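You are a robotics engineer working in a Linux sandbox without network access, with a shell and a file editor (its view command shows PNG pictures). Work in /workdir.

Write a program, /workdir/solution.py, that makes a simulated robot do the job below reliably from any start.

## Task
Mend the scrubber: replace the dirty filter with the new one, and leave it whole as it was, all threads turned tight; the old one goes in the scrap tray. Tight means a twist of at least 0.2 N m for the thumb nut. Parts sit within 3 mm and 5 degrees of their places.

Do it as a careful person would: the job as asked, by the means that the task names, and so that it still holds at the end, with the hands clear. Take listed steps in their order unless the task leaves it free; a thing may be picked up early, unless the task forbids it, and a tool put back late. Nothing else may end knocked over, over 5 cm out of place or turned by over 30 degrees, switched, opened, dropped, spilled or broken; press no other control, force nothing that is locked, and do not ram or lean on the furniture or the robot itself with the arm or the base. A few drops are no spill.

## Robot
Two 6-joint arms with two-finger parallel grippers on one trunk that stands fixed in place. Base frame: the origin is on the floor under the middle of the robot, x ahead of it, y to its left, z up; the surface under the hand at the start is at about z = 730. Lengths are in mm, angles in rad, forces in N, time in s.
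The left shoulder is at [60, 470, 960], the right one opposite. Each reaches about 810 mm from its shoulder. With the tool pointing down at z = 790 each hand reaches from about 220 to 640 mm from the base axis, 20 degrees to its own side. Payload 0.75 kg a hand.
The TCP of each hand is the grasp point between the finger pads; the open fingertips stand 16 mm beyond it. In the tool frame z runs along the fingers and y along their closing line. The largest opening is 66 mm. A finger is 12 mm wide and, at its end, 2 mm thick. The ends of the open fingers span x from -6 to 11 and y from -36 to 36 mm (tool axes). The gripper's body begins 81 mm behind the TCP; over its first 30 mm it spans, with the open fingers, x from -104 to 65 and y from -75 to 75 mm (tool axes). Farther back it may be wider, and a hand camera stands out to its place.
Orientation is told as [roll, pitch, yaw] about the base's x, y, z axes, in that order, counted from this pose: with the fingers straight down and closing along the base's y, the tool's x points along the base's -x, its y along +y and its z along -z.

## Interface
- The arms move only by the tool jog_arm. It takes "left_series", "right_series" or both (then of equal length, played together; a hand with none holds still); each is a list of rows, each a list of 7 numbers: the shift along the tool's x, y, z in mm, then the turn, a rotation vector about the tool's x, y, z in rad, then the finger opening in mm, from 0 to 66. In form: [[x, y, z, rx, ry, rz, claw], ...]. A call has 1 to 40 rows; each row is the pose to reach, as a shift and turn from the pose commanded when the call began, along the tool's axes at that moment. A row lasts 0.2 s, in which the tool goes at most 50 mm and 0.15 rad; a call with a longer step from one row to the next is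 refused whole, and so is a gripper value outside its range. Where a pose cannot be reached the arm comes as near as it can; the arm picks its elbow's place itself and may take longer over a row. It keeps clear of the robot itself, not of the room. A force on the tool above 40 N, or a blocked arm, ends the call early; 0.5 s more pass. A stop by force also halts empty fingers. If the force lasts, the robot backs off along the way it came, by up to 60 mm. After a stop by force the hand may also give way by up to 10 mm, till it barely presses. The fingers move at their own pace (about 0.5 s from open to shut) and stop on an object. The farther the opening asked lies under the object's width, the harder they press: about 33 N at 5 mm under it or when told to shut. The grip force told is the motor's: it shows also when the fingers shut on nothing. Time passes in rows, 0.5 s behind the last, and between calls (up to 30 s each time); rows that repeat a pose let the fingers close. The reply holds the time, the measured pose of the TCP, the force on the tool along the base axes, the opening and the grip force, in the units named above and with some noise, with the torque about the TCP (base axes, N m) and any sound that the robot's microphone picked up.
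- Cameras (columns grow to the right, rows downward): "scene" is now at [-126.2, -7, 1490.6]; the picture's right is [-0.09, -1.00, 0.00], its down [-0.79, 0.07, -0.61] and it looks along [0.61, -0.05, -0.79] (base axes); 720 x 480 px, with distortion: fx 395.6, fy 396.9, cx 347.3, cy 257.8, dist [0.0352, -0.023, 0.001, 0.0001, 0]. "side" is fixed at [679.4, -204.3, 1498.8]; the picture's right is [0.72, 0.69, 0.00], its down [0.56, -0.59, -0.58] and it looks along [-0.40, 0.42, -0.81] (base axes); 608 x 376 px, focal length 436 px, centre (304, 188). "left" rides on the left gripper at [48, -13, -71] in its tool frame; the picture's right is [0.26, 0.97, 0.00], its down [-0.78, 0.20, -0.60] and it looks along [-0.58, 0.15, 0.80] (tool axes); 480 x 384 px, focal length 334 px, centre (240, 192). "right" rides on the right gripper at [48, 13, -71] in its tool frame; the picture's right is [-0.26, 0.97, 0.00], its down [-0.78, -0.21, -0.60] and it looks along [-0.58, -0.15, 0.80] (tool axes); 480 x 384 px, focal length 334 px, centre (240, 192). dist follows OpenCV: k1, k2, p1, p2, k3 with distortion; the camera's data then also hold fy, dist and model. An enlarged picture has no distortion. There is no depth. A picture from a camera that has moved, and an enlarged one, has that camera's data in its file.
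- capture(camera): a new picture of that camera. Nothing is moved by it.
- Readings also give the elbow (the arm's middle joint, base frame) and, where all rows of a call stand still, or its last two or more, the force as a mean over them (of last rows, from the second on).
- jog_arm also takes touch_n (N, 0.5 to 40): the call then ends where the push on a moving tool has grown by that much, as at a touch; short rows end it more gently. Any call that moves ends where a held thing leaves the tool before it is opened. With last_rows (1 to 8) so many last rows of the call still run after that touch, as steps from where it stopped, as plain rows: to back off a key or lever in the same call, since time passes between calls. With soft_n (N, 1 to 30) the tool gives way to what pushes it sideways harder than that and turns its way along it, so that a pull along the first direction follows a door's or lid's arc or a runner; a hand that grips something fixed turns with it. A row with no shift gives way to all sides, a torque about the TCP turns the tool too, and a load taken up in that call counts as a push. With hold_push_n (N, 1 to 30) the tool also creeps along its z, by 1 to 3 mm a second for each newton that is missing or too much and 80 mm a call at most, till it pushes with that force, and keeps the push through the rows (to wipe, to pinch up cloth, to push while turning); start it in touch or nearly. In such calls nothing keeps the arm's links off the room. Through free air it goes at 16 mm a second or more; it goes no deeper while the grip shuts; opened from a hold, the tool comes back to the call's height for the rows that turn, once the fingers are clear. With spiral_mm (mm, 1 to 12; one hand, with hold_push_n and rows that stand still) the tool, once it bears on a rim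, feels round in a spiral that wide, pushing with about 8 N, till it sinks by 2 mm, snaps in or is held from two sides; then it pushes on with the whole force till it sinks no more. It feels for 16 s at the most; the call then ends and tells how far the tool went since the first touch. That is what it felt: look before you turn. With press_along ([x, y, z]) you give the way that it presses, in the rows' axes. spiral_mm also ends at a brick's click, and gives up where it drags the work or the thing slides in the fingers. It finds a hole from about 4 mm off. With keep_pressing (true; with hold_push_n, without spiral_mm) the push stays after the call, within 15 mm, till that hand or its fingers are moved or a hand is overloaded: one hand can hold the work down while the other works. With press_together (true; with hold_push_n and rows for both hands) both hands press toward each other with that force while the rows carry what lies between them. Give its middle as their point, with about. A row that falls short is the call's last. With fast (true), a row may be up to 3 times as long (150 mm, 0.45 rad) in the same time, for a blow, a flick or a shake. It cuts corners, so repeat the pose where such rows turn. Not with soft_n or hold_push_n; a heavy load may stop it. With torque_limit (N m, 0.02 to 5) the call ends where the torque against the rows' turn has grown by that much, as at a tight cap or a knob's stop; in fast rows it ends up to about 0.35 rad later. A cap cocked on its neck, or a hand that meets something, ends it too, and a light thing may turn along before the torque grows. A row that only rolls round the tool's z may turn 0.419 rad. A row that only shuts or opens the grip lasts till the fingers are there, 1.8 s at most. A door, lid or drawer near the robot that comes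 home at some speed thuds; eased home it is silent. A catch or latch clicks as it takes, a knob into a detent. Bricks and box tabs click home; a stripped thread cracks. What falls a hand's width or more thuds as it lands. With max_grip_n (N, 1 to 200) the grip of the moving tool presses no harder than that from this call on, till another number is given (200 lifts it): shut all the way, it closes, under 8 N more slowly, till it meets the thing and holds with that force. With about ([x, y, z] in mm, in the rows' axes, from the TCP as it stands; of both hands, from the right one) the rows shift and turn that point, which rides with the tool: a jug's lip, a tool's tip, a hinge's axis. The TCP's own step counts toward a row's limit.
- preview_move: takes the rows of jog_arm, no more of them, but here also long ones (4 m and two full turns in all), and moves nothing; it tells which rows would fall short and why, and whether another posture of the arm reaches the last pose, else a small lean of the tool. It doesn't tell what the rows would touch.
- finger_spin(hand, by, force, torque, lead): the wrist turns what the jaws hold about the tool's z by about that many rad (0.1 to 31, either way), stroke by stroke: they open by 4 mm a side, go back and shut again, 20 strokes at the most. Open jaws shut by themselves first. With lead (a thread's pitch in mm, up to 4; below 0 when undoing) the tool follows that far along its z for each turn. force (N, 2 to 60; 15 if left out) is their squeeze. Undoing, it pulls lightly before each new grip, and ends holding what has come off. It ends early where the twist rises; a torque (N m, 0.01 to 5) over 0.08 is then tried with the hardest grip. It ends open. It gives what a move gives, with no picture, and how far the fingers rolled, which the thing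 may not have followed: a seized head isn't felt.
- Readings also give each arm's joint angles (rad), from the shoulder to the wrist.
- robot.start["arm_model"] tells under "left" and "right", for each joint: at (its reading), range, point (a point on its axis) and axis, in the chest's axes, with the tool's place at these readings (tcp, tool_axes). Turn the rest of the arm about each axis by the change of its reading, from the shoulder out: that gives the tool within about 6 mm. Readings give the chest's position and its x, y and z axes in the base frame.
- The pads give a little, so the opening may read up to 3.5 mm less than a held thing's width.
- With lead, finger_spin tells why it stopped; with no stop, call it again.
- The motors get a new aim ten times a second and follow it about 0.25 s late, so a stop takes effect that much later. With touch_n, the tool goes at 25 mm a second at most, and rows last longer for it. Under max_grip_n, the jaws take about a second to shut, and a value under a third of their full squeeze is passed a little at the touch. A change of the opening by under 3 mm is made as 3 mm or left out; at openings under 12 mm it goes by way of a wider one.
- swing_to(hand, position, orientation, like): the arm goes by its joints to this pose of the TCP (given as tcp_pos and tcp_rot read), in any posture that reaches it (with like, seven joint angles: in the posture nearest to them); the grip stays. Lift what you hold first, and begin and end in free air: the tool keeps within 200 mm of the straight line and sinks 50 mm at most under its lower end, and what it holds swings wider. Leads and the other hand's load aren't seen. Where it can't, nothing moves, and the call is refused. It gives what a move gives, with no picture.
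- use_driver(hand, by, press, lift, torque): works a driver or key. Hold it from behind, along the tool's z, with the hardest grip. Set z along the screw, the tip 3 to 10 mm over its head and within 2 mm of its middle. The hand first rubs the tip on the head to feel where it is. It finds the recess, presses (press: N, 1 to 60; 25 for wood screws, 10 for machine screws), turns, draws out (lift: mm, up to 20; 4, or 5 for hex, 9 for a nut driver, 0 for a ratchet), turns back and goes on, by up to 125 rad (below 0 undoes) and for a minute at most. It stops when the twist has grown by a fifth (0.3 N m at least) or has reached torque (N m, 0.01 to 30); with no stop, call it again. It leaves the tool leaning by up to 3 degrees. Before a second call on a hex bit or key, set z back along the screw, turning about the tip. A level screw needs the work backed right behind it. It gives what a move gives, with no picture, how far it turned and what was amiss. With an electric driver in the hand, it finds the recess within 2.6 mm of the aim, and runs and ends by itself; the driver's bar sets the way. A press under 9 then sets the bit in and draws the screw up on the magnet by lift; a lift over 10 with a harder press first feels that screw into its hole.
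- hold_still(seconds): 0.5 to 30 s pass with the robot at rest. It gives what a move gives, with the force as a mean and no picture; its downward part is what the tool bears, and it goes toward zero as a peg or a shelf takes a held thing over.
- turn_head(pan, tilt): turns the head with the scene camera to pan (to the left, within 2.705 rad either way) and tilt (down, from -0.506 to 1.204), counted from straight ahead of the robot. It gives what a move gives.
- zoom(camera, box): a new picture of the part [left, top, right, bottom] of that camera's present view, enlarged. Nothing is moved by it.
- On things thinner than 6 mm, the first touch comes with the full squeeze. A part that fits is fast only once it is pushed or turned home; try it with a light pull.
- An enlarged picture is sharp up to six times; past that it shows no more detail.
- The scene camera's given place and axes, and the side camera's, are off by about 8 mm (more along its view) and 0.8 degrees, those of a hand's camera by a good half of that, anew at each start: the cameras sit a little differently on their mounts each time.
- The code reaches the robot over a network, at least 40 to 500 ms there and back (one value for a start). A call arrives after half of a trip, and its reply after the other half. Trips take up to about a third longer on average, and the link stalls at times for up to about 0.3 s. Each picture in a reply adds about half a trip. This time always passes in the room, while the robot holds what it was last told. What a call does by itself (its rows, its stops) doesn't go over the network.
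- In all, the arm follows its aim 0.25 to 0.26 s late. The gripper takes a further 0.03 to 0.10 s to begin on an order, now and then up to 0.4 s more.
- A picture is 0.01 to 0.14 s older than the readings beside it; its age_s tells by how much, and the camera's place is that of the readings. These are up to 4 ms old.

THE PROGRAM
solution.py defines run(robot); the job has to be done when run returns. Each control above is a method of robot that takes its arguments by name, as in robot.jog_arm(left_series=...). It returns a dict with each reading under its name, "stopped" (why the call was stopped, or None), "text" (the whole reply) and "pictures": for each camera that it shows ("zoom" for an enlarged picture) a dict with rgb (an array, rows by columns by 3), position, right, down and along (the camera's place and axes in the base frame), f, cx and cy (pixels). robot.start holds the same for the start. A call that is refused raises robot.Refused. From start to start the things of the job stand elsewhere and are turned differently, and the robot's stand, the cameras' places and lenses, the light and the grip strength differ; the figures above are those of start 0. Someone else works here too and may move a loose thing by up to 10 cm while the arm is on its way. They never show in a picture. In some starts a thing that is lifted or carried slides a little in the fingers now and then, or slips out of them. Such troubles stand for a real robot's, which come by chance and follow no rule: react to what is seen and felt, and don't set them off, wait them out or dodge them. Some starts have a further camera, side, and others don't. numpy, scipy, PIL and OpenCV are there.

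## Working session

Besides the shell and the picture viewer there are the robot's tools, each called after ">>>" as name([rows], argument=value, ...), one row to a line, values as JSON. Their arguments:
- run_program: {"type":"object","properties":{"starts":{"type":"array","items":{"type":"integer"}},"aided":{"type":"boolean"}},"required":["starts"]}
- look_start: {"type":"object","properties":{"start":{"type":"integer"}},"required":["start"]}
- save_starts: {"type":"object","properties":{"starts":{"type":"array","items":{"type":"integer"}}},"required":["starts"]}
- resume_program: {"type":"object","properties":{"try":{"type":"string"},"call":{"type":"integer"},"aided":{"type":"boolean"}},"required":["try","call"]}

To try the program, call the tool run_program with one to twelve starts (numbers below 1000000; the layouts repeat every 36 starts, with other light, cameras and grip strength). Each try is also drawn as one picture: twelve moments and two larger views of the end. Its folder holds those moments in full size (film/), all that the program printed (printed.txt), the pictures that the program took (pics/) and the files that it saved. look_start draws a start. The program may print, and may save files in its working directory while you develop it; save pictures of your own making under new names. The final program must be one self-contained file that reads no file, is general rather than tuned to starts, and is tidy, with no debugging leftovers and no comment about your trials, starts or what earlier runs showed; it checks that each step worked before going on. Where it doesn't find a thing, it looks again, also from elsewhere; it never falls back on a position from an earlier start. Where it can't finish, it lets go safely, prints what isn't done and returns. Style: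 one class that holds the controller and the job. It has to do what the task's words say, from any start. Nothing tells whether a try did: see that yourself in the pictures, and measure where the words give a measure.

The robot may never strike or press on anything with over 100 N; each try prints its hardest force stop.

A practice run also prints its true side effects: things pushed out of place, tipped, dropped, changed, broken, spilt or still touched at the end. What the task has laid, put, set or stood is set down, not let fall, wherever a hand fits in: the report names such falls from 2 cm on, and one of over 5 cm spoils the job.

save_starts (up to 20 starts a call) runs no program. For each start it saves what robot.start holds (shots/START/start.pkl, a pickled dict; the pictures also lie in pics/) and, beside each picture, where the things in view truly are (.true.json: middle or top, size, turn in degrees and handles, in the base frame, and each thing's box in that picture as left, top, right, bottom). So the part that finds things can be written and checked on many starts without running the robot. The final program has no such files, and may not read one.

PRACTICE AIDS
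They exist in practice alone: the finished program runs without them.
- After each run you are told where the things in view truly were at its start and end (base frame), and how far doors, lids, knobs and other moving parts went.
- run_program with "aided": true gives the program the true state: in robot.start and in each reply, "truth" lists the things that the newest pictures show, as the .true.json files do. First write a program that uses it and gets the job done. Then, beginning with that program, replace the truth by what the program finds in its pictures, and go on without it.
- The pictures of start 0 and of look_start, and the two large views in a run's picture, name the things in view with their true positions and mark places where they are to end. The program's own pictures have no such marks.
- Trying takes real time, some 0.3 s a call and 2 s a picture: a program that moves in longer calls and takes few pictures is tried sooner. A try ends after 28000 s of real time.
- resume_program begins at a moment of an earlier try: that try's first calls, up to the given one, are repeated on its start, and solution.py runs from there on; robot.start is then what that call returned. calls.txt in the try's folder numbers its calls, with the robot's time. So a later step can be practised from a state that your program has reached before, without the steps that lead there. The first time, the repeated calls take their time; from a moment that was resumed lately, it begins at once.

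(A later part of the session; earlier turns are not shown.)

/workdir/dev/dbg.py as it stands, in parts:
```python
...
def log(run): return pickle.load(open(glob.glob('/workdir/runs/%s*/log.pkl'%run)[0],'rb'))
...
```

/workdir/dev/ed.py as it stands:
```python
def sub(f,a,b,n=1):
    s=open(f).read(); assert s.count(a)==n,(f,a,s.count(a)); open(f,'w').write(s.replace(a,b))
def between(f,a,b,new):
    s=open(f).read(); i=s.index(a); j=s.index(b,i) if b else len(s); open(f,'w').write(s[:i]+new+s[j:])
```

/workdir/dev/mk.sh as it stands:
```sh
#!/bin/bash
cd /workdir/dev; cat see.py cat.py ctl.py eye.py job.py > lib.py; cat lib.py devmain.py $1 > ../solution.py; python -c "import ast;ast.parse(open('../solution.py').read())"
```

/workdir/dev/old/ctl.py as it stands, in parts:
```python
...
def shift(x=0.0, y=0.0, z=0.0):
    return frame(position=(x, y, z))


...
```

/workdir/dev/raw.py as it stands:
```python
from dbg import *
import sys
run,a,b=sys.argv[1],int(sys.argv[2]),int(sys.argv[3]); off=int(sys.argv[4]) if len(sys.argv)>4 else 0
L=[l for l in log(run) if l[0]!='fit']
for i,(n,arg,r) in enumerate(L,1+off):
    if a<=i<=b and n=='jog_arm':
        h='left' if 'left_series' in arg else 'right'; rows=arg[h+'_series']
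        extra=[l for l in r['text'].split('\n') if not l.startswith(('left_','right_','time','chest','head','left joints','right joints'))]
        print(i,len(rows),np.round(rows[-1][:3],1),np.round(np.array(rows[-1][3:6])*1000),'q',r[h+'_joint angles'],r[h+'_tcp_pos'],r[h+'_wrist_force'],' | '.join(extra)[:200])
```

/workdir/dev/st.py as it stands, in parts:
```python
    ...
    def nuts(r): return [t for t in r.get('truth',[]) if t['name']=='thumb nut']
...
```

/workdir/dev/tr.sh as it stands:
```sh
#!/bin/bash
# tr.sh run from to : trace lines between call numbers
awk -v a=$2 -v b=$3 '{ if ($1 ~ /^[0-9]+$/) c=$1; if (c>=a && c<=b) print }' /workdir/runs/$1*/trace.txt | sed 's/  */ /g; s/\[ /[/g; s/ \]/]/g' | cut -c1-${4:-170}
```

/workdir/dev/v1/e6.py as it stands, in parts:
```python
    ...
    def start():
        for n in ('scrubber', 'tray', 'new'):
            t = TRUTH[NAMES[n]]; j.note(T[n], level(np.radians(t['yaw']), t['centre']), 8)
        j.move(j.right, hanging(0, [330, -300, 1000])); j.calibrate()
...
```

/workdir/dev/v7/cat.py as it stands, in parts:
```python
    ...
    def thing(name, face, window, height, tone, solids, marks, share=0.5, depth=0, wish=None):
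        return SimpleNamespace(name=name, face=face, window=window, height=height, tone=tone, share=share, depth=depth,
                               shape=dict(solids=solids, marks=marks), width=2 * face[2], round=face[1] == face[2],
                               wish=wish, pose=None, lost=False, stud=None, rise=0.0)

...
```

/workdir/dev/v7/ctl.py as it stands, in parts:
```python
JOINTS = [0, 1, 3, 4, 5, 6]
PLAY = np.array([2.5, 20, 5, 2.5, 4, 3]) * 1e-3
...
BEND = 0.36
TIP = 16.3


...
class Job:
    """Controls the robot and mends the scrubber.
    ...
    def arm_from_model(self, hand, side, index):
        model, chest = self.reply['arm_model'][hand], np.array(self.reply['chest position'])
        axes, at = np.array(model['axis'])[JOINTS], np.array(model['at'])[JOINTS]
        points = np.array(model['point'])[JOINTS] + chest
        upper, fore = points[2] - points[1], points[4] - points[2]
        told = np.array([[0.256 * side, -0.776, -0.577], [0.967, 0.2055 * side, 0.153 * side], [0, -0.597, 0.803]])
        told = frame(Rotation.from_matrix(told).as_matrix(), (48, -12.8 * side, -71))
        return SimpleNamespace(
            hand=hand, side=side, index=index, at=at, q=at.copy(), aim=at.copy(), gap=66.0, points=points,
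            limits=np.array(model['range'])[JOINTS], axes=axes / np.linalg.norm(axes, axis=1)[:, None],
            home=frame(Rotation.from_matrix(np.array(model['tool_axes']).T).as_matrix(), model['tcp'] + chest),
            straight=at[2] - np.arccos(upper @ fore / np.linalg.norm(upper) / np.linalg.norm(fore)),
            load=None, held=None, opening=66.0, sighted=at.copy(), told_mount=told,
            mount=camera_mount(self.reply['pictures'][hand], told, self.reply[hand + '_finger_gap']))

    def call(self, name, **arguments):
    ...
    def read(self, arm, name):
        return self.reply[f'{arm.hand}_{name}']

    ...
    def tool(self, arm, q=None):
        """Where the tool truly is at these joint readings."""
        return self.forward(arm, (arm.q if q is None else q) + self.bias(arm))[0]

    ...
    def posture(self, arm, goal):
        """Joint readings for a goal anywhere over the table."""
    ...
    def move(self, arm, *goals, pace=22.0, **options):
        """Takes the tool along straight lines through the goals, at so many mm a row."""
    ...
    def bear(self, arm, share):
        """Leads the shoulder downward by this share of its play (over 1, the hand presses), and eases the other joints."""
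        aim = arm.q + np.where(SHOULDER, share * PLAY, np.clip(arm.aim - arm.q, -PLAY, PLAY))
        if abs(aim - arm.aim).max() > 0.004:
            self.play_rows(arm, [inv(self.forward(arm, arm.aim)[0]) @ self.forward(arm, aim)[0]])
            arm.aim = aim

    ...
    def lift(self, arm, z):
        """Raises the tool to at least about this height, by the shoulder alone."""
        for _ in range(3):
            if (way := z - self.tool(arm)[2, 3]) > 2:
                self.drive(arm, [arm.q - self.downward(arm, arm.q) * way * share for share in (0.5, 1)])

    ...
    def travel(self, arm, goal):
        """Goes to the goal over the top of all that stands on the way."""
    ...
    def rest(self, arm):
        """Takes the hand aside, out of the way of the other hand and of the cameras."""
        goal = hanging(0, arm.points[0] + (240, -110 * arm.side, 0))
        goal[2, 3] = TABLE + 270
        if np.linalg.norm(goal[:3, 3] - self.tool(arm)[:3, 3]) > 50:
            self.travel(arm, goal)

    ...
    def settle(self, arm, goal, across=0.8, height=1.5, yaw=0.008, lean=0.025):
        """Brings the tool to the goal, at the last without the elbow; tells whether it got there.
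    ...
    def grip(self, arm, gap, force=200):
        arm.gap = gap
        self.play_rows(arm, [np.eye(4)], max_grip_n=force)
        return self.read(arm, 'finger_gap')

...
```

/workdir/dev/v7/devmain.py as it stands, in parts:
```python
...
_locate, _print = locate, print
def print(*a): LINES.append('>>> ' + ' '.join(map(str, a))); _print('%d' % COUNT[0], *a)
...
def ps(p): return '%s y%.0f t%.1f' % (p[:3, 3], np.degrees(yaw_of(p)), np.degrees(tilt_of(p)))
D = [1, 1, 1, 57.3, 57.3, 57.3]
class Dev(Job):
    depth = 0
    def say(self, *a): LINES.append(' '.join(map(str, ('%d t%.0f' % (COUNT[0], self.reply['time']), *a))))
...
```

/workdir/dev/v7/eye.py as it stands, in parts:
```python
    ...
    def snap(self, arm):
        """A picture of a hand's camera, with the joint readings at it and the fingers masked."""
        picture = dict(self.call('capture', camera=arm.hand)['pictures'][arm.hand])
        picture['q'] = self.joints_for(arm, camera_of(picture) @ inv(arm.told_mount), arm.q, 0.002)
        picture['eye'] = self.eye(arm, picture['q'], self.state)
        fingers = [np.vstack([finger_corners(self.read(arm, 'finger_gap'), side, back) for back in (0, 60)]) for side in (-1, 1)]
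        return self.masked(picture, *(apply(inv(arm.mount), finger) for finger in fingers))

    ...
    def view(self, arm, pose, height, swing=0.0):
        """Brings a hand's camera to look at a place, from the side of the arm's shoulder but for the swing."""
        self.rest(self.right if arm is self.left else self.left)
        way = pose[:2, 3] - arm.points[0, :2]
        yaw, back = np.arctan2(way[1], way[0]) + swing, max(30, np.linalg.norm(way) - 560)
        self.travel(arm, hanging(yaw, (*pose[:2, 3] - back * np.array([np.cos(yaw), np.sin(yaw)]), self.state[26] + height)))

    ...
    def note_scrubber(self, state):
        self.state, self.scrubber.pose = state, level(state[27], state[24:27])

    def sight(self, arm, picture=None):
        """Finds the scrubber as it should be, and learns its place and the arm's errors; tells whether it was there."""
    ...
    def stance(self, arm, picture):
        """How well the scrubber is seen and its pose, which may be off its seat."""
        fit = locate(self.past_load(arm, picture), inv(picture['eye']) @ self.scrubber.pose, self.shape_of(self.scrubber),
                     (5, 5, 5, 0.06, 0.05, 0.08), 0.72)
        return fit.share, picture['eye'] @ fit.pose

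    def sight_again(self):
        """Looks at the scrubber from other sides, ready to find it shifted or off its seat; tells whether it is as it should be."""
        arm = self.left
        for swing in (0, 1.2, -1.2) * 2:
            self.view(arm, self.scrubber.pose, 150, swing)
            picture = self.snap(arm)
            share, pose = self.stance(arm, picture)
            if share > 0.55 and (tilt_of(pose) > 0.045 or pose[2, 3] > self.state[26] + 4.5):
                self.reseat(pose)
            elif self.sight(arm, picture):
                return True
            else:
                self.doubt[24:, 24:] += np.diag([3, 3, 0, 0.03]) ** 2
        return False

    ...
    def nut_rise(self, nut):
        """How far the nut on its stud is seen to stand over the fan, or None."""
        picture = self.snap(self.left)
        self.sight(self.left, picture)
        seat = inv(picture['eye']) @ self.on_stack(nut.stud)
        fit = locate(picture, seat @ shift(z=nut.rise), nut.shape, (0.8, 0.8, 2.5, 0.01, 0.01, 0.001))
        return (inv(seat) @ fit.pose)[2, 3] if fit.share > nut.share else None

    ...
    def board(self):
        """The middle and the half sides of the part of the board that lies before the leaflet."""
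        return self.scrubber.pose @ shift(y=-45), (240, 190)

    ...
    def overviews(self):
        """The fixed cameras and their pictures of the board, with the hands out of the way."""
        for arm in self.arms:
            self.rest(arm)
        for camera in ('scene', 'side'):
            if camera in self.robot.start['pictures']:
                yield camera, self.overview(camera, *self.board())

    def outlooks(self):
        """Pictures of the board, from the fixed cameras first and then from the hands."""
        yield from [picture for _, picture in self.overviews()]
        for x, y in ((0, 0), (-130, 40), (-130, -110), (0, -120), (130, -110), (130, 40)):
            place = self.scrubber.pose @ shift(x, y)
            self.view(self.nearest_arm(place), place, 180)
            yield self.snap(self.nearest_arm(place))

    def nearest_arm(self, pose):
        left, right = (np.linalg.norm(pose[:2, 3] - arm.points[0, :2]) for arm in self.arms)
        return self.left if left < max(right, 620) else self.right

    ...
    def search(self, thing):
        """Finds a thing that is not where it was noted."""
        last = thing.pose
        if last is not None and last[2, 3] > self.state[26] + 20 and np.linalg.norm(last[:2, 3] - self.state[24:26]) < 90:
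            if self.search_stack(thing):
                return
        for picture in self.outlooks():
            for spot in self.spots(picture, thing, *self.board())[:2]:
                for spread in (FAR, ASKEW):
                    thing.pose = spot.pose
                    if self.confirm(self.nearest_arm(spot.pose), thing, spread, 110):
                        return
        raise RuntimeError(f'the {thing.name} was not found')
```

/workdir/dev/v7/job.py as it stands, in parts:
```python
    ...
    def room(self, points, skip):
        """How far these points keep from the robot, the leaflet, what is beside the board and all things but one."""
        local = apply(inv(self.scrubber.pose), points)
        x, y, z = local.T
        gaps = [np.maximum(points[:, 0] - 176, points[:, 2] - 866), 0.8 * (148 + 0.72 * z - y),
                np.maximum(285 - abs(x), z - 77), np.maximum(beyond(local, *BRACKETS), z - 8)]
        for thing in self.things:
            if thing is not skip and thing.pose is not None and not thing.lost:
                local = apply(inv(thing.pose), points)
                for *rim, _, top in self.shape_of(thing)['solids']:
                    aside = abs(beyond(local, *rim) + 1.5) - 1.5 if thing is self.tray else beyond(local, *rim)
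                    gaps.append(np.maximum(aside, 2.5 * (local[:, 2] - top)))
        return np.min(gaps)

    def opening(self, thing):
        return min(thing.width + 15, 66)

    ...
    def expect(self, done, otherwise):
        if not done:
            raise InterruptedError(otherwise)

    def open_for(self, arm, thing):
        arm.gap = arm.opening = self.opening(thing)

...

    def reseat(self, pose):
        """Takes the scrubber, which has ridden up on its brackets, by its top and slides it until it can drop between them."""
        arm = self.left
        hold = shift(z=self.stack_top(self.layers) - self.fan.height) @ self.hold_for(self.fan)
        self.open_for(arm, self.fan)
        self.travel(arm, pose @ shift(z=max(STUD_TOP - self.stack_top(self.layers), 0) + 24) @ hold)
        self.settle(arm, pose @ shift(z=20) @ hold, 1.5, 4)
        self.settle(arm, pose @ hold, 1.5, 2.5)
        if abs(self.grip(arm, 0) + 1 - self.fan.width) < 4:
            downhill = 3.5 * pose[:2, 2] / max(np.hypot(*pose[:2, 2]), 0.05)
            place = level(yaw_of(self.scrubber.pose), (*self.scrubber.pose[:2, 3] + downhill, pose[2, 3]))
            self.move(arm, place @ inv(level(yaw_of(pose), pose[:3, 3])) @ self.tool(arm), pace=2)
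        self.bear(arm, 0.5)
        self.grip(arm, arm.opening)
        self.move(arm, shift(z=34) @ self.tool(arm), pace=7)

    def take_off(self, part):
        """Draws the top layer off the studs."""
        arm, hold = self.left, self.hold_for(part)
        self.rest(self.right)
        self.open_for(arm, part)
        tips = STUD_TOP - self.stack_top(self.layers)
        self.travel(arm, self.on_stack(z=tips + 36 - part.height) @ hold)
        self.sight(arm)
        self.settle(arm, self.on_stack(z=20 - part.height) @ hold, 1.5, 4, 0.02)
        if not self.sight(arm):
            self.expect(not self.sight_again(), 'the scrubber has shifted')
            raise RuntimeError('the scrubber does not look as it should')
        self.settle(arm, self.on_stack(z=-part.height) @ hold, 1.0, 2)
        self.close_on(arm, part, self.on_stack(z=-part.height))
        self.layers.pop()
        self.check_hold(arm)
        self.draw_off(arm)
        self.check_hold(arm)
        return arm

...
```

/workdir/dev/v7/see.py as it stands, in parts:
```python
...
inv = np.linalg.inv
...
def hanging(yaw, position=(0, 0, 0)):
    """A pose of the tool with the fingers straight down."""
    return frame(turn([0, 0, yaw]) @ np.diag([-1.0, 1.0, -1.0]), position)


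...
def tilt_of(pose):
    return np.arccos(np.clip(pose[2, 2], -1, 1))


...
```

```bash
cd /workdir/runs; ls -d 01[3-6]*; for d in 015*; do tail -32 $d/solution.py | cut -c1-220; head -c 3500 $d/printed.txt; done; grep -l finger_spin */calls.txt
```

```text
013_start36
013_start39
013_start43
013_start63
014_start100
014_start72
014_start75
014_start79
015_start100
016_start100
    if RESUME:
        j = Dev.__new__(Dev); COUNT[0], d = pickle.load(open(RESUME, 'rb')); vars(j).update(d); j.robot = robot
    else:
        j = Dev(robot); j.truths(robot.start.get('truth', []))
    try: j.run()
    except Exception: print(traceback.format_exc())
    finally:
        print('t', j.reply['time'], 'cpu %.0f' % time.process_time())
        pickle.dump(LOG, open('log.pkl', 'wb')); open('trace.txt', 'w').write('\n'.join(LINES) + '\n')


def run(robot):
    j = Job(robot); a = j.left
    j.note_scrubber(np.r_[np.zeros(24), 430, 35, 739, -np.pi / 2])
    def show(tag): _print(tag, np.round(a.q[1:3] * 1e3).astype(int), int(a.q[4] * 1e3), j.read(a, 'tcp_pos'), j.read(a, 'wrist_force')[0], 't%.1f' % j.reply['time'])
    def send(dq, rows=1, hold=0):
        global C
        new = C + dq
        p = inv(j.forward(a, C)[0])
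        j.play_rows(a, [p @ j.forward(a, C + dq * (i + 1) / rows)[0] for i in range(rows)] + [p @ j.forward(a, new)[0]] * hold); C = new
    global C
    j.rest(j.right)
    q = j.posture(a, hanging(-0.9, (400, 30, 900))); j.move(a, j.tool(a, q)); show('far')
    C = a.aim.copy(); _print('aim', np.round(C * 1e3))
    for b in (0.30, 0.20, 0.14):
        e = a.straight + b - C[2]
        send(np.array([0, -e / 2, e, 0, -e / 2, 0]), 4); _print('aim', np.round(C * 1e3)); show('b%.2f' % b)
        for k in range(3): send(np.zeros(6)); show(' row')
        j.call('hold_still', seconds=2); show(' still')
        send(np.zeros(6), 10); show(' 10 rows')
        for k in (1, -1): j.play_rows(a, [level(k * 0.4 * (i + 1)) for i in range(5)]); show(' roll')
        for d in (0.03, -0.03): send(np.eye(6)[1] * d, 2); show(' J2 %+.2f' % d)
far [815 859] 1485 [399.0, 31.7, 891.8] -5.5 t7.0
aim [ 915.  835.  854.   -0. 1490.    7.]
aim [ 915. 1014.  496.   -0. 1668.    7.]
b0.30 [1002  487] 1670 [414.7, 10.8, 895.7] -7.2 t8.4
 row [1003  483] 1673 [414.8, 10.8, 896.6] -6.5 t9.3
 row [1004  482] 1674 [414.8, 10.7, 896.7] -6.3 t10.1
 row [1004  482] 1674 [414.8, 10.5, 896.7] -6.4 t10.9
 still [1005  480] 1673 [414.6, 10.1, 896.8] -5.5 t13.6
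 10 rows [1005  478] 1675 [414.6, 9.9, 896.8] -3.9 t16.2
 roll [1022  459] 1683 [415.1, 10.1, 892.7] 4.4 t17.8
 roll [1023  449] 1696 [414.4, 10.4, 895.5] -6.6 t19.6
 J2 +0.03 [1039  469] 1682 [413.5, 12.0, 880.2] -8.0 t20.6
 J2 -0.03 [1041  475] 1676 [412.8, 11.6, 877.2] 4.2 t21.9
aim [ 915. 1064.  396.   -0. 1718.    7.]
b0.20 [1068  353] 1741 [416.3, 7.2, 897.3] -6.1 t23.3
 row [1069  351] 1742 [416.3, 7.2, 897.4] -6.1 t24.1
 row [1070  349] 1743 [416.4, 7.1, 897.5] -5.3 t24.9
 row [1070  349] 1743 [416.4, 7.0, 897.5] -3.8 t25.8
 still [1071  346] 1743 [416.6, 6.9, 897.6] -4.4 t28.4
 10 rows [1071  346] 1743 [416.6, 6.8, 897.5] -3.0 t31.0
 roll [1086  325] 1752 [417.4, 7.0, 894.9] 2.8 t32.9
 roll [1088  363] 1731 [416.3, 8.2, 882.8] 1.9 t34.7
 J2 +0.03 [1090  366] 1734 [414.9, 9.0, 880.4] -6.8 t35.7
 J2 -0.03 [1091  323] 1757 [416.7, 7.5, 892.8] -2.1 t36.7
aim [ 915. 1094.  336.   -0. 1748.    7.]
b0.14 [1120  249] 1791 [417.9, 5.9, 897.4] -3.3 t38.3
 row [1121  246] 1793 [417.9, 5.9, 897.5] -2.1 t39.1
 row [1121  246] 1793 [418.0, 5.9, 897.5] -1.6 t39.9
 row [1122  244] 1794 [418.0, 5.8, 897.6] -1.4 t40.8
 still [1123  243] 1794 [418.1, 5.7, 897.6] -1.4 t43.4
 10 rows [1124  241] 1794 [418.2, 5.7, 897.6] -2.5 t46.0
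 roll [1117  257] 1785 [418.3, 5.8, 897.1] 1.5 t47.6
 roll [1115  295] 1768 [417.3, 7.6, 886.7] -2.1 t49.4
 J2 +0.03 [1150  246] 1795 [416.5, 7.9, 880.7] -1.2 t50.5
 J2 -0.03 [1150  244] 1796 [416.5, 7.7, 881.1] -0.3 t51.5
007_start3/calls.txt
008_start3/calls.txt
016_start100/calls.txt
```

```bash
cd /workdir/dev; cat > p1.py <<'E'
RESUME, FIRST, LAST, CAP = None, 0, 11, 1750
def run(robot):
    j = Job(robot); a = j.left
    j.note_scrubber(np.r_[np.zeros(24), 430, 35, 739, -np.pi / 2])
    j.rest(j.right)
    q = j.posture(a, hanging(-0.9, (436, -5, 900))); j.move(a, j.tool(a, q))
    _print('bend', a.q[2] - a.straight)
    def series(tag, make, n=10, **o):
        out = []
        for i in range(n):
            rows = make(1 if i % 2 == 0 else -1)
            if isinstance(rows, dict): r = j.call(rows.pop('name'), **rows)
            else: r = j.call('jog_arm', left_series=rows, **o)
            out.append((*np.round(a.q[[0, 1, 2]] * 1e3), r['left_tcp_pos'][2]))
            if r['stopped']: _print(r['stopped'][:100])
        out = np.array(out)
        _print(tag, 'J1 sd %.1f' % out[:, 0].std(), 'J2', (out[:, 1] - out[0, 1]).astype(int), 'elbow', out[:, 2].astype(int), 'z sd %.1f' % out[:, 3].std())
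    roll = lambda k, s=0.4, n=5, hold=0, g=40: [[0, 0, 0, 0, 0, k * s * min(i + 1, n), g] for i in range(n + hold)]
    series('roll', roll)
    series('roll+4 still', lambda k: roll(k, hold=4))
    series('tiny roll', lambda k: roll(k, 0.01, 1))
    series('grip only', lambda k: [[0, 0, 0, 0, 0, 0, 40 + 10 * k]])
    series('there and back', lambda k: roll(k) + roll(k)[-2::-1] + [[0, 0, 0, 0, 0, 0, 40]])
    series('slow roll', lambda k: roll(k, 0.1, 20))
    series('z 0.05', lambda k: [[0, 0, 0.05 * k, 0, 0, 0, 40]])
    series('z 2', lambda k: [[0, 0, 2 * k, 0, 0, 0, 40]])
    series('fast roll', roll, fast=True)
    series('torque roll', roll, torque_limit=2)
    series('about roll', roll, about=[0, 0, 10])
    series('spin', lambda k: dict(name='finger_spin', hand='left', by=2.0 * k, force=5), 6)
E
./mk.sh p1.py
```

```text
(no output)
```

>>> run_program(starts=[113], aided=true)

```text
start 113: the program ran to its end; ended at 226 s after 118 calls; force stops 0; side effects: none; picture: runs/023_start113/film.png
truly, at the start (base frame, mm): filter middle [348.0, -98.0, 748.0], turned 135.0 degrees; carbon cartridge middle [430.0, 35.0, 796.0], turned -90.0 degrees; scrubber fan middle [430.0, 35.0, 815.0], turned -90.0 degrees; thumb nut middle [430.0, 71.0, 829.0], turned -90.0 degrees; thumb nut middle [430.0, -1.0, 829.0], turned -90.0 degrees; dirty filter middle [430.0, 35.0, 776.0], turned -90.0 degrees; scrap top [450.0, 200.0, 743.0], turned -90.0 degrees; pump spray bottle middle [340.0, 317.0, 785.0], turned -90.0 degrees; air scrubber base middle [430.0, 35.0, 785.0], turned -90.0 degrees; scrap tray middle [450.0, 200.0, 751.0], turned -90.0 degrees; adhesive cap middle [272.0, 315.0, 742.0], turned -90.0 degrees; air scrubber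 project board middle [495.0, 35.0, 737.0], turned -90.0 degrees; bed adhesive stick middle [340.0, 383.0, 773.0], turned -90.0 degrees; spray cap middle [272.0, 375.0, 743.0], turned -90.0 degrees; cleaning caddy middle [375.0, -321.0, 747.0], turned -90.0 degrees; round dusting brush middle [552.0, -265.0, 773.0], turned -90.0 degrees
truly, at the end (base frame, mm): filter middle [348.0, -98.0, 748.0], turned 135.0 degrees; carbon cartridge middle [430.0, 35.0, 796.0], turned -90.0 degrees; scrubber fan middle [430.0, 35.0, 815.0], turned -90.0 degrees; thumb nut middle [430.0, 71.0, 829.0], turned -90.0 degrees; thumb nut middle [430.0, -1.0, 829.0], turned -90.0 degrees; dirty filter middle [430.0, 35.0, 776.0], turned -90.0 degrees; scrap top [450.0, 200.0, 743.0], turned -90.0 degrees; air scrubber base middle [430.0, 35.0, 785.0], turned -90.0 degrees; air scrubber project board middle [495.0, 35.0, 737.0], turned -90.0 degrees; scrubber leaflet middle [674.0, 35.0, 872.0], turned -90.0 degrees; scrap tray middle [450.0, 200.0, 751.0], turned -90.0 degrees; cleaning caddy middle [375.0, -321.0, 747.0], turned -90.0 degrees; round dusting brush middle [552.0, -265.0, 773.0], turned -90.0 degrees; fan lead plug middle [238.0, -539.0, 735.0], turned -180.0 degrees; switch lead plug middle [326.0, -547.0, 735.0], turned -180.0 degrees; motor lead plug middle [438.0, -507.0, 735.0], turned -90.0 degrees
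bend 0.3589004569381471
roll J1 sd 0.4 J2 [ 0 11 10 12 12 10 12 12 12 13] elbow [541 536 530 545 538 529 534 532 522 539] z sd 2.5
roll+4 still J1 sd 0.4 J2 [0 0 0 2 0 1 3 3 3 3] elbow [538 538 538 532 522 532 531 534 535 522] z sd 1.7
tiny roll J1 sd 0.0 J2 [0 1 1 1 1 1 1 1 2 1] elbow [520 520 522 522 532 531 531 530 529 527] z sd 1.6
grip only J1 sd 0.0 J2 [0 1 0 0 0 0 1 1 1 1] elbow [526 536 527 527 527 526 525 525 532 529] z sd 1.0
there and back J1 sd 0.3 J2 [ 0 -1 -1  0  0 -1 -1  0 -1 -1] elbow [519 511 520 540 530 531 536 529 529 516] z sd 2.7
slow roll J1 sd 0.5 J2 [ 0 -2 -2  0  0 -1 -1  0 -1 -2] elbow [520 531 525 534 518 536 534 533 517 520] z sd 2.2
z 0.05 J1 sd 0.0 J2 [0 1 0 0 0 0 0 0 1 1] elbow [520 521 522 522 522 522 524 524 524 524] z sd 0.5
z 2 J1 sd 0.4 J2 [0 0 0 0 0 0 1 0 1 1] elbow [531 531 531 531 525 524 524 523 522 524] z sd 0.9
fast roll J1 sd 0.3 J2 [ 0 -1  0  0  0 -1  0  0  0  0] elbow [536 520 527 529 531 543 532 523 524 531] z sd 2.0
torque roll J1 sd 0.5 J2 [ 0 -1  0 -1 -1  0 -1 -1  0  0] elbow [536 524 543 532 522 528 529 515 524 527] z sd 2.4
about roll J1 sd 0.5 J2 [ 0  0 -1  0 -1  0  0  0  0  0] elbow [522 534 522 529 530 526 524 536 538 546] z sd 2.4
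the jaws are shut, and hold nothing
the jaws are shut, and hold nothing
the jaws are shut, and hold nothing
the jaws are shut, and hold nothing
the jaws are shut, and hold nothing
the jaws are shut, and hold nothing
spin J1 sd 0.0 J2 [0 0 0 0 0 1] elbow [527 525 524 523 522 521] z sd 0.3
```

```bash
cd /workdir/dev; python dbg.py 022_start123 193 194 195 196 197 198; grep -c "sight left False" ../runs/022*/trace.txt; grep -h -B0 "sight left False" ../runs/022*/trace.txt ../runs/021*/trace.txt | sed 's/  */ /g' | cut -c1-100 | head -50
```

```text
../runs/022_start110/trace.txt:0
../runs/022_start113/trace.txt:4
../runs/022_start114/trace.txt:0
../runs/022_start123/trace.txt:0
../runs/022_start124/trace.txt:0
../runs/022_start129/trace.txt:3
../runs/022_start130/trace.txt:0
../runs/022_start131/trace.txt:0
../runs/022_start137/trace.txt:0
../runs/022_start138/trace.txt:0
../runs/022_start139/trace.txt:0
../runs/022_start141/trace.txt:0
218 t330 sight left False #50 0.63 [ 7.2 1.3 4. 0.8 -2.1 0.6] s146 [433.3 39.9 739.2] -89.7 [-14 0 1
--
229 t347 sight left False #52 0.25 [ 0.5 1.4 -5.3 -0.6 1.6 1.1] s81 [433.3 39.9 739.2] -89.7 [-14 0 
--
300 t477 sight left False #60 0.66 [-0.6 6.6 2.6 4.5 0.3 0. ] s365 [433.3 39.9 739.2] -89.7 [-14 0 1
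--
305 t483 sight left False #61 0.68 [-0.6 6.9 3. 4.5 0.2 0.1] s370 [433.3 39.9 739.2] -89.7 [-14 0 1 
--
631 t935 sight left False #173 0.67 [ 7.7 1.9 3.6 0.9 -3.4 1.6] s331 [426. 31. 741.7] -90.4 [-1 -8 2
--
642 t952 sight left False #175 0.21 [ 0.7 1. -0.7 0.7 0.2 0.5] s12 [426. 31. 741.7] -90.4 [-1 -8 2 3
--
652 t968 sight left False #177 0.62 [ 7.4 -4.8 3.6 -0.9 -3.3 -6.2] s370 [426. 31. 741.7] -90.4 [-1 -
--
247 t362 sight left False #64 0.37 [ 0.4 0.4 -0.5 -0.1 -0.2 -0.6] s1 [382.5 80.5 739.2] -90.5 [ -2 -
--
295 t429 sight left False #78 0.41 [ 0.9 0.3 -0.3 -0.1 -0.3 -0.4] s1 [382.8 80.6 738.7] -90.1 [ -2 2
--
263 t488 sight left False #71 0.38 [-0.7 -0.6 0.5 -0.1 -0.2 0.1] s2 [425.2 32.6 738.9] -90.2 [ -3 0 
```

View /tmp/a.png

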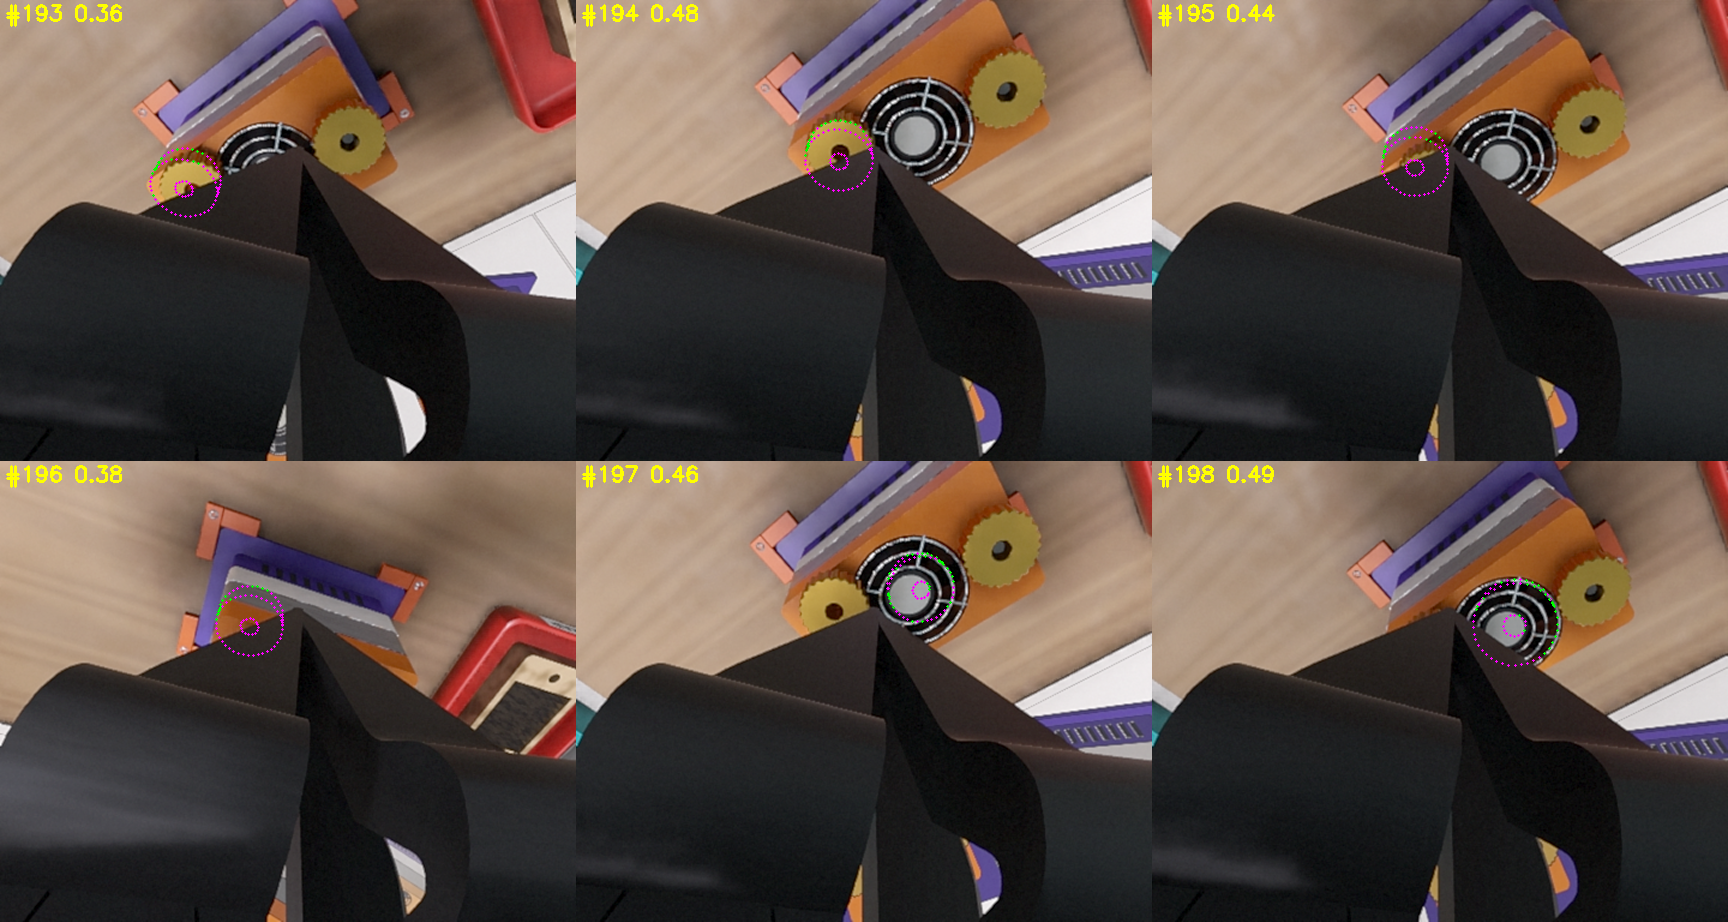

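```bash
cd /workdir/dev; python raw.py 022_start139 455 476 | cut -c1-330; python - <<'E'
from dbg import *
L=[l for l in log('022_start139') if l[0]!='fit']
for i in (457,458,459,460,461,462,463): print(i+1,L[i][2]['left_tcp_rot'], L[i][2]['left_finger_gap'],[l for l in L[i][2]['text'].split('\n') if ':' not in l[:22]])
E
```

```text
455 8 [-33.9  -0.   37.8] [ 9. -7.  2.] q [1.094, 0.492, 0.0, 1.855, -0.072, 0.808, -0.504] [255.3, 114.0, 786.7] [-2.3, 4.2, 1.8] 
457 8 [ 2.4 -3.3 26.7] [ 1.  3. 11.] q [1.096, 0.541, 0.0, 1.859, -0.07, 0.754, -0.508] [254.2, 113.2, 765.7] [0.7, -0.3, 2.2] left hand out of reach, approached as far as the arm can: row 7 (row 7: the arm would meet the robot's body; short by 4.0 mm and 0.0 rad)
458 3 [1.  1.8 4.1] [-1.  0. -4.] q [1.096, 0.541, 0.0, 1.859, -0.07, 0.754, -0.508] [254.1, 113.3, 765.5] [-0.2, -0.6, 2.4] left hand out of reach, approached as far as the arm can: row 2 (row 2: the arm would meet the robot's body; short by 4.0 mm and 0.0 rad)
459 3 [-0.1  0.3  3.3] [-1. -0.  0.] q [1.096, 0.541, 0.0, 1.861, -0.07, 0.752, -0.508] [254.0, 113.5, 765.3] [-0.4, 0.8, 2.9] left hand out of reach, approached as far as the arm can: row 2 (row 2: the arm would meet the robot's body; short by 3.0 mm and 0.0 rad)
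460 3 [-0.2  0.4  2.7] [-1. -1. -0.] q [1.096, 0.541, 0.0, 1.861, -0.07, 0.752, -0.508] [254.0, 113.7, 765.3] [-0.2, 0.5, 1.3] 
461 3 [-0.3  0.3  2.2] [-1. -1. -0.] q [1.096, 0.543, 0.0, 1.861, -0.07, 0.752, -0.508] [253.9, 113.8, 765.1] [0.8, 0.4, 1.9] 
462 3 [-0.3  0.3  2. ] [-1. -1. -0.] q [1.096, 0.543, 0.0, 1.861, -0.07, 0.752, -0.508] [253.8, 113.9, 764.9] [0.4, 1.5, 1.5] 
463 3 [-0.3  0.4  1.9] [-1. -2. -0.] q [1.096, 0.543, 0.0, 1.861, -0.07, 0.752, -0.508] [253.6, 114.0, 764.7] [-0.1, 0.3, 1.9] 
464 1 [ -9.1   7.2 -26.7] [-34. -55.  -3.] q [1.096, 0.511, 0.0, 1.862, -0.066, 0.745, -0.51] [256.3, 107.7, 776.9] [2.4, -6.0, -1.7] 
465 1 [0. 0. 0.] [0. 0. 0.] q [1.096, 0.51, 0.0, 1.862, -0.066, 0.745, -0.51] [256.3, 107.6, 777.4] [2.3, -3.5, -3.1] 
466 11 [ -6.8   9.2 -62.9] [-35. -46.  -9.] q [1.096, 0.368, 0.0, 1.857, -0.072, 0.838, -0.508] [260.3, 103.2, 837.1] [0.5, 0.4, -3.8] 
467 10 [ 48.  -13.6  25.2] [ 67. 110.  11.] q [1.059, 0.34, 0.0, 1.944, -0.07, 0.862, -0.55] [256.4, 141.7, 827.2] [1.0, -0.7, 2.9] 
469 8 [-33.4  -0.5  38.3] [-5. -7. -3.] q [1.1, 0.492, 0.0, 1.866, -0.073, 0.799, -0.503] [252.6, 116.0, 784.4] [-1.6, 4.4, 1.5] 
470 3 [-0.5  3.5  0.1] [ -6. -10.  -5.] q [1.094, 0.494, 0.0, 1.864, -0.073, 0.789, -0.503] [255.6, 114.1, 784.3] [-1.6, 3.4, 1.7] 
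472 7 [-2.1 -4.1 22.7] [ 4.  1. 18.] q [1.098, 0.539, 0.0, 1.864, -0.073, 0.737, -0.51] [254.8, 111.4, 765.7] [-0.2, 1.7, 2.4] left hand out of reach, approached as far as the arm can: row 6 (row 6: the arm would meet the robot's body; short by 3.0 mm and 0.0 rad)
473 3 [2.8 1.  4. ] [  5.   7. -15.] q [1.094, 0.548, 0.0, 1.862, -0.075, 0.731, -0.504] [255.6, 112.5, 762.0] [0.0, -0.5, 2.1] 
474 3 [ 1.3 -2.9 -0.1] [ 6. 11.  5.] q [1.094, 0.552, 0.0, 1.862, -0.075, 0.735, -0.501] [255.2, 113.6, 761.0] [-1.4, 2.2, 1.4] 
475 1 [0. 0. 0.] [0. 0. 0.] q [1.094, 0.552, 0.0, 1.862, -0.079, 0.735, -0.499] [255.7, 114.0, 760.9] [0.4, 0.6, 2.0] 
476 5 [ -4.4   4.9 -30.2] [-21. -30.  -4.] q [1.094, 0.518, 0.0, 1.862, -0.075, 0.773, -0.494] [255.0, 114.8, 774.5] [0.0, -0.9, -4.0] 
458 [0.035, 0.033, -1.655] 40.0 ["left hand out of reach, approached as far as the arm can: row 2 (row 2: the arm would meet the robot's body; short by 4.0 mm and 0.0 rad)", "left joints allow a turn about the tool's z of: [0.0, -3.491]"]
459 [0.035, 0.035, -1.655] 40.0 ["left hand out of reach, approached as far as the arm can: row 2 (row 2: the arm would meet the robot's body; short by 3.0 mm and 0.0 rad)", "left joints allow a turn about the tool's z of: [0.0, -3.491]"]
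460 [0.035, 0.035, -1.655] 40.0 ["left joints allow a turn about the tool's z of: [0.0, -3.491]"]
461 [0.035, 0.035, -1.655] 40.0 ["left joints allow a turn about the tool's z of: [0.0, -3.491]"]
462 [0.035, 0.035, -1.655] 40.0 ["left joints allow a turn about the tool's z of: [0.0, -3.491]"]
463 [0.033, 0.035, -1.654] 40.0 ["left joints allow a turn about the tool's z of: [0.0, -3.491]"]
464 [0.051, 0.004, -1.653] 40.0 ["left joints allow a turn about the tool's z of: [2.443, -3.491]"]
```

```bash
cd /workdir/dev; python - <<'E'
from ed import *
sub('job.py','points[:, 0] - 176','points[:, 0] - 183')
sub('eye.py','''        self.rest(self.right if arm is self.left else self.left)
        way = pose''','''        self.rest(self.right if arm is self.left else self.left)
        if not arm.load:
            arm.gap = WIDE
        way = pose''')
sub('ctl.py','TIP = 16.3\n','TIP, WIDE = 16.3, 66.0\n')
sub('ctl.py','gap=66.0','gap=WIDE'); sub('ctl.py','opening=66.0','opening=WIDE')
sub('job.py','min(thing.width + 15, 66)','min(thing.width + 15, WIDE)')
between('eye.py','    def outlooks(self','    def nearest_arm','''    def outlooks(self, last):
        """Pictures of the board: from the fixed cameras, then from the hands round the last known place and all over."""
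        yield from [picture for _, picture in self.overviews()]
        views = [(last, swing) for swing in (0, 1.5, -1.5) if last is not None]
        for x, y in ((-130, -170), (0, -170), (130, -170), (130, -70), (130, 40), (0, 60), (-130, 40), (-130, -70), (0, -70)):
            views += [(self.scrubber.pose @ shift(x, y), swing) for swing in (0, 1.5)]
        for place, swing in views:
            self.view(self.nearest_arm(place), place, 220, swing)
            yield self.snap(self.nearest_arm(place))

''')
sub('eye.py','self.outlooks():','self.outlooks(last):')
sub('eye.py','return self.scrubber.pose @ shift(y=-45), (240, 190)','return self.scrubber.pose @ shift(y=-65), (240, 210)')
sub('eye.py','''        picture = self.snap(self.left)
        self.sight(self.left, picture)
        seat''','''        picture = self.snap(self.left)
        if not self.sight(self.left, picture):
            share, pose = self.stance(self.left, picture)
            self.expect(share > 0.3 and self.seated(pose), 'the scrubber has shifted')
        seat''')
sub('eye.py','''    def sight_again(self):''','''    def seated(self, pose):
        return tilt_of(pose) < 0.04 and pose[2, 3] < self.state[26] + 4

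    def sight_again(self):''')
sub('eye.py',"if share > 0.55 and (tilt_of(pose) > 0.045 or pose[2, 3] > self.state[26] + 4.5):","if share > 0.55 and not self.seated(pose):")
between('job.py','    def reseat(self','    def take_off','''    def reseat(self, pose):
        """Grips the scrubber, which has ridden up on its brackets, by its base and slides it back between them."""
        arm, hold = self.left, shift(-22, 0, 22 + TIP) @ hanging(0)
        self.open_for(arm, self.fan)
        self.travel(arm, pose @ shift(z=100) @ hold)
        self.settle(arm, pose @ shift(z=70) @ hold, 1.5, 4)
        self.move(arm, pose @ shift(z=2) @ hold, pace=5, touch_n=25)
        self.settle(arm, pose @ hold, 1.5, 3)
        if abs(self.grip(arm, 0) + 1 - self.fan.width) < 4:
            downhill = 1.5 * pose[:2, 2] / max(np.hypot(*pose[:2, 2]), 0.05)
            self.bear(arm, 1.3)
            self.move(arm, shift(*downhill, -3) @ self.scrubber.pose @ inv(pose) @ self.tool(arm), pace=1.5, pressing=True)
        self.bear(arm, 0.3)
        self.grip(arm, arm.opening)
        self.move(arm, shift(z=100) @ self.tool(arm), pace=6)

''')
sub('job.py','''        arm = self.left
        self.bear(arm, 0.3)
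        self.grip(arm, self.opening(nut))
        self.lift(''','''        arm = self.left
        if (arm.aim - arm.q)[1] > 0.9 * PLAY[1]:
            self.bear(arm, 0.5)
        self.grip(arm, self.opening(nut))
        self.lift(''')
E
ls ../runs/022_start113/ck* ../runs/022_start123/ck_10* ../runs/022_start129/ck_10*; sed -n '214,219p;229,232p' ../runs/022_start113/calls.txt | cut -c1-150; grep -n "def drive" -A16 ctl.py | head -5
```

```text
../runs/022_start113/ck_0_0.pkl
../runs/022_start113/ck_1_19.pkl
../runs/022_start113/ck_2_145.pkl
../runs/022_start113/ck_2_298.pkl
../runs/022_start123/ck_10_679.pkl
../runs/022_start123/ck_10_693.pkl
../runs/022_start123/ck_10_712.pkl
../runs/022_start129/ck_10_591.pkl
../runs/022_start129/ck_10_669.pkl
../runs/022_start129/ck_10_738.pkl
214 323.9 s jog_arm
215 324.9 s jog_arm
216 326.0 s jog_arm
217 329.6 s jog_arm
218 329.7 s capture
219 331.0 s jog_arm
229 347.0 s capture
230 348.9 s jog_arm
231 351.7 s jog_arm
232 357.4 s jog_arm
182:    def drive(self, arm, path, pressing=False, **options):
183-        """Runs through joint readings; each joint is led by the play of its friction so that it keeps to them."""
184-        before, mark, lead, aims = arm.q, arm.q, arm.aim - arm.q, []
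185-        origin = inv(self.forward(arm, arm.aim)[0])
186-        for q in path:
```

```bash
cd /workdir/dev; python - <<'E'
from ed import *
sub('devmain.py',"vars(j).update(d); j.robot = robot\n","""vars(j).update(d); j.robot = robot
        if abs(robot.start['time'] - j.reply['time']) > 1.5:
            j.reply = robot.start
            for a in j.arms:
                a.q = np.array(j.read(a, 'joint angles'))[JOINTS]; a.aim = a.q.copy()
        exec(PATCH)
""")
sub('devmain.py',"D = [1, 1, 1, 57.3, 57.3, 57.3]\n","D = [1, 1, 1, 57.3, 57.3, 57.3]\nPATCH = ''\n")
E
cat > r.py <<'E'
RESUME, FIRST, LAST, CAP = '/workdir/runs/022_start113/ck_2_145.pkl', 2, 2, 1750
PATCH = 'j.nuts[1].rise = 4.4; j.left.gap = j.left.opening = 40; j.sight_again()'
E
./mk.sh r.py
```

```text
(no output)
```

>>> resume_program(try="022_start113", call=231, aided=true)

```text
start 113: the program ran to its end; ended at 621 s after 129 calls; force stops 8, the hardest at 52 N; side effects: af base was pushed out of place; af fan is still touched; af nut1 is still touched; picture: runs/024_start113/film.png
truly, at the start (base frame, mm): filter middle [348.0, -98.0, 748.0], turned 135.0 degrees; carbon cartridge middle [430.0, 35.0, 796.0], turned -90.0 degrees; scrubber fan middle [430.0, 35.0, 815.0], turned -90.0 degrees; thumb nut middle [430.0, 71.0, 829.0], turned -90.0 degrees; thumb nut middle [430.0, -1.0, 829.0], turned -90.0 degrees; dirty filter middle [430.0, 35.0, 776.0], turned -90.0 degrees; scrap top [450.0, 200.0, 743.0], turned -90.0 degrees; pump spray bottle middle [340.0, 317.0, 785.0], turned -90.0 degrees; air scrubber base middle [430.0, 35.0, 785.0], turned -90.0 degrees; scrap tray middle [450.0, 200.0, 751.0], turned -90.0 degrees; adhesive cap middle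 [272.0, 315.0, 742.0], turned -90.0 degrees; air scrubber project board middle [495.0, 35.0, 737.0], turned -90.0 degrees; bed adhesive stick middle [340.0, 383.0, 773.0], turned -90.0 degrees; spray cap middle [272.0, 375.0, 743.0], turned -90.0 degrees; cleaning caddy middle [375.0, -321.0, 747.0], turned -90.0 degrees; round dusting brush middle [552.0, -265.0, 773.0], turned -90.0 degrees
truly, at the end (base frame, mm): filter middle [348.0, -98.0, 748.0], turned 135.0 degrees; carbon cartridge middle [278.0, 329.0, 955.0], turned 85.0 degrees; scrubber fan middle [280.0, 328.0, 974.0], turned 85.0 degrees; thumb nut middle [296.0, 65.0, 745.0], turned -17.0 degrees; thumb nut middle [285.0, 362.0, 993.0], turned -83.0 degrees; dirty filter middle [275.0, 330.0, 935.0], turned 85.0 degrees; scrap top [450.0, 200.0, 743.0], turned -90.0 degrees; air scrubber base middle [276.0, 329.0, 945.0], turned 85.0 degrees; pump spray bottle middle [340.0, 317.0, 785.0], turned -90.0 degrees; bed adhesive stick middle [340.0, 383.0, 773.0], turned -90.0 degrees; spray cap middle [272.0, 375.0, 743.0], turned -90.0 degrees; adhesive cap middle [272.0, 315.0, 742.0], turned -90.0 degrees; cleaning caddy middle [375.0, -321.0, 747.0], turned -90.0 degrees; yellow cloth middle [479.0, 415.0, 756.0], its own corners [[490.0, 419.0, 735.0], [581.0, 361.0, 772.0], [542.0, 378.0, 764.0], [405.0, 457.0, 731.0]], 22% lying open; fan lead plug middle [238.0, -539.0, 735.0], turned -180.0 degrees; switch lead plug middle [326.0, -547.0, 735.0], turned -180.0 degrees
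231 Trying again: the right nut is not on its stud.
252 Trying again: the left hand was stopped.
255 Trying again: the left hand was stopped.
258 Trying again: the left hand was stopped.
261 Trying again: the left hand was stopped.
264 Trying again: the left hand was stopped.
267 Trying again: the left hand was stopped.
270 Trying again: the left hand was stopped.
273 While letting go: the left hand was stopped.
274 Stopped because it went wrong too often. Not done: take off the right nut.
274 t 621.3 cpu 29
```

```bash
cd /workdir/dev; ./tr.sh 024 0 190 170 | head -70
```

```text
146 t357 TRUE base 436,31,790,-79,5; tray 450,200,751,-90,0; fan 433,32,819,-79,5; cart 435,31,800,-78,5; old 437,31,781,-78,5; new 348,-98,748,135,0; nut 296,65,745,-13,
149 t363 settle 1 True [0.6 0.1 -0.1 0.2 -0.2 -0.2]
150 t367 move [436.4 58.1 783.3] [-1.1 -0.5 0.6 -0.3 -0.1 0.] [-6.0, 6.9, 0.6]
151 t368 roll J7 -0.438 gap 53.4 33.0 F [-2.4, 1.2, 4.3] M -0.03 [436.7 57.7 783.2]
153 t371 TRUE base 443,33,791,-84,2; fan 441,34,821,-85,2; cart 442,33,802,-85,2; old 443,33,782,-85,2; nut 444,-3,839,104,2
153 t371 move press [444.1 61. 784.7] [-11. 1.4 -9. 1.5 1.6 -4.5] [1.1, 1.6, 1.1]
155 t373 TRUE base 440,33,790,-84,5; fan 437,34,819,-84,5; cart 438,34,800,-84,5; old 440,34,780,-84,5; nut 439,-2,838,104,5
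156 t378 move [441.6 58.9 884.2] [0.1 -0.2 0.7 0.1 -0.1 -0.1] [-0.5, 0.5, -3.5]
160 t389 settle 1 True [0.8 0.9 -3.8 0.4 0.3 0.2]
161 t393 move [441.1 62.2 782.6] [0.6 -1.9 1.4 -0.1 -0.2 -0.1] [-4.5, 4.1, 1.0]
162 t394 settle 1 True [0.2 -0.4 0.9 -0.1 -0.1 -0.2]
163 t396 roll J7 -0.546 gap 53.4 32.5 F [-1.7, 2.7, 3.9] M 0.08 [442.2 60.5 780.9]
165 t399 TRUE base 443,34,791,-85,2; fan 442,35,821,-86,1; cart 442,35,802,-86,1; old 443,35,782,-86,1; nut 445,-2,839,104,2
165 t399 move press [444.5 62.3 782.8] [-12.7 0.7 -9.2 1.6 1.8 -3.6] [5.5, -1.2, 0.8]
167 t401 TRUE base 440,35,790,-85,6; fan 436,36,819,-85,6; cart 438,35,801,-85,6; old 440,35,781,-85,6; nut 438,-1,838,104,6
168 t406 move [441.4 63.9 879.7] [2. -0.7 3.4 -0.4 -0.4 0.3] [0.0, 1.1, -2.6]
174 t415 settle 3 True [0.1 -0.7 0. -0.3 0.1 0.]
175 t419 move [443. 62. 785.7] [-1.5 0.3 -1.2 0.1 0.3 0.2] [-4.1, 5.6, 1.3]
178 t423 settle 3 True [0.9 1.1 0.4 -0.2 -0.2 0.3]
179 t425 roll J7 -0.548 gap 53.4 32.7 F [-4.9, 6.1, 2.7] M -0.03 [441.3 61.2 782.2]
181 t428 TRUE base 443,35,791,-85,1; fan 442,35,821,-85,1; cart 442,35,802,-85,1; old 443,36,782,-85,1; nut 445,-1,838,104,1
181 t428 move press [444.3 62.2 783.5] [-13.3 -0.7 -9.4 1.4 1.7 -4.4] [3.1, 1.2, 2.0]
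183 t430 TRUE base 439,34,789,-85,6; fan 436,34,819,-85,6; cart 438,35,800,-85,6; old 440,35,780,-85,6; nut 438,-3,836,104,6
184 t434 move [442.3 63.5 878.8] [1.7 -0.9 4.3 -0.4 -0.3 -0.] [-0.6, 0.0, -2.7]
188 t441 settle 1 True [-0.9 0.5 -0.9 0. 0. 0.1]
189 t445 move [441.6 61.1 784.4] [-0.1 0.2 -0.5 0.3 0.2 -0.1] [1.2, -2.0, 1.2]
190 t446 roll J7 -0.539 gap 53.4 32.6 F [2.2, -1.3, 6.8] M -0.06 [441.6 61.3 783.3]
```

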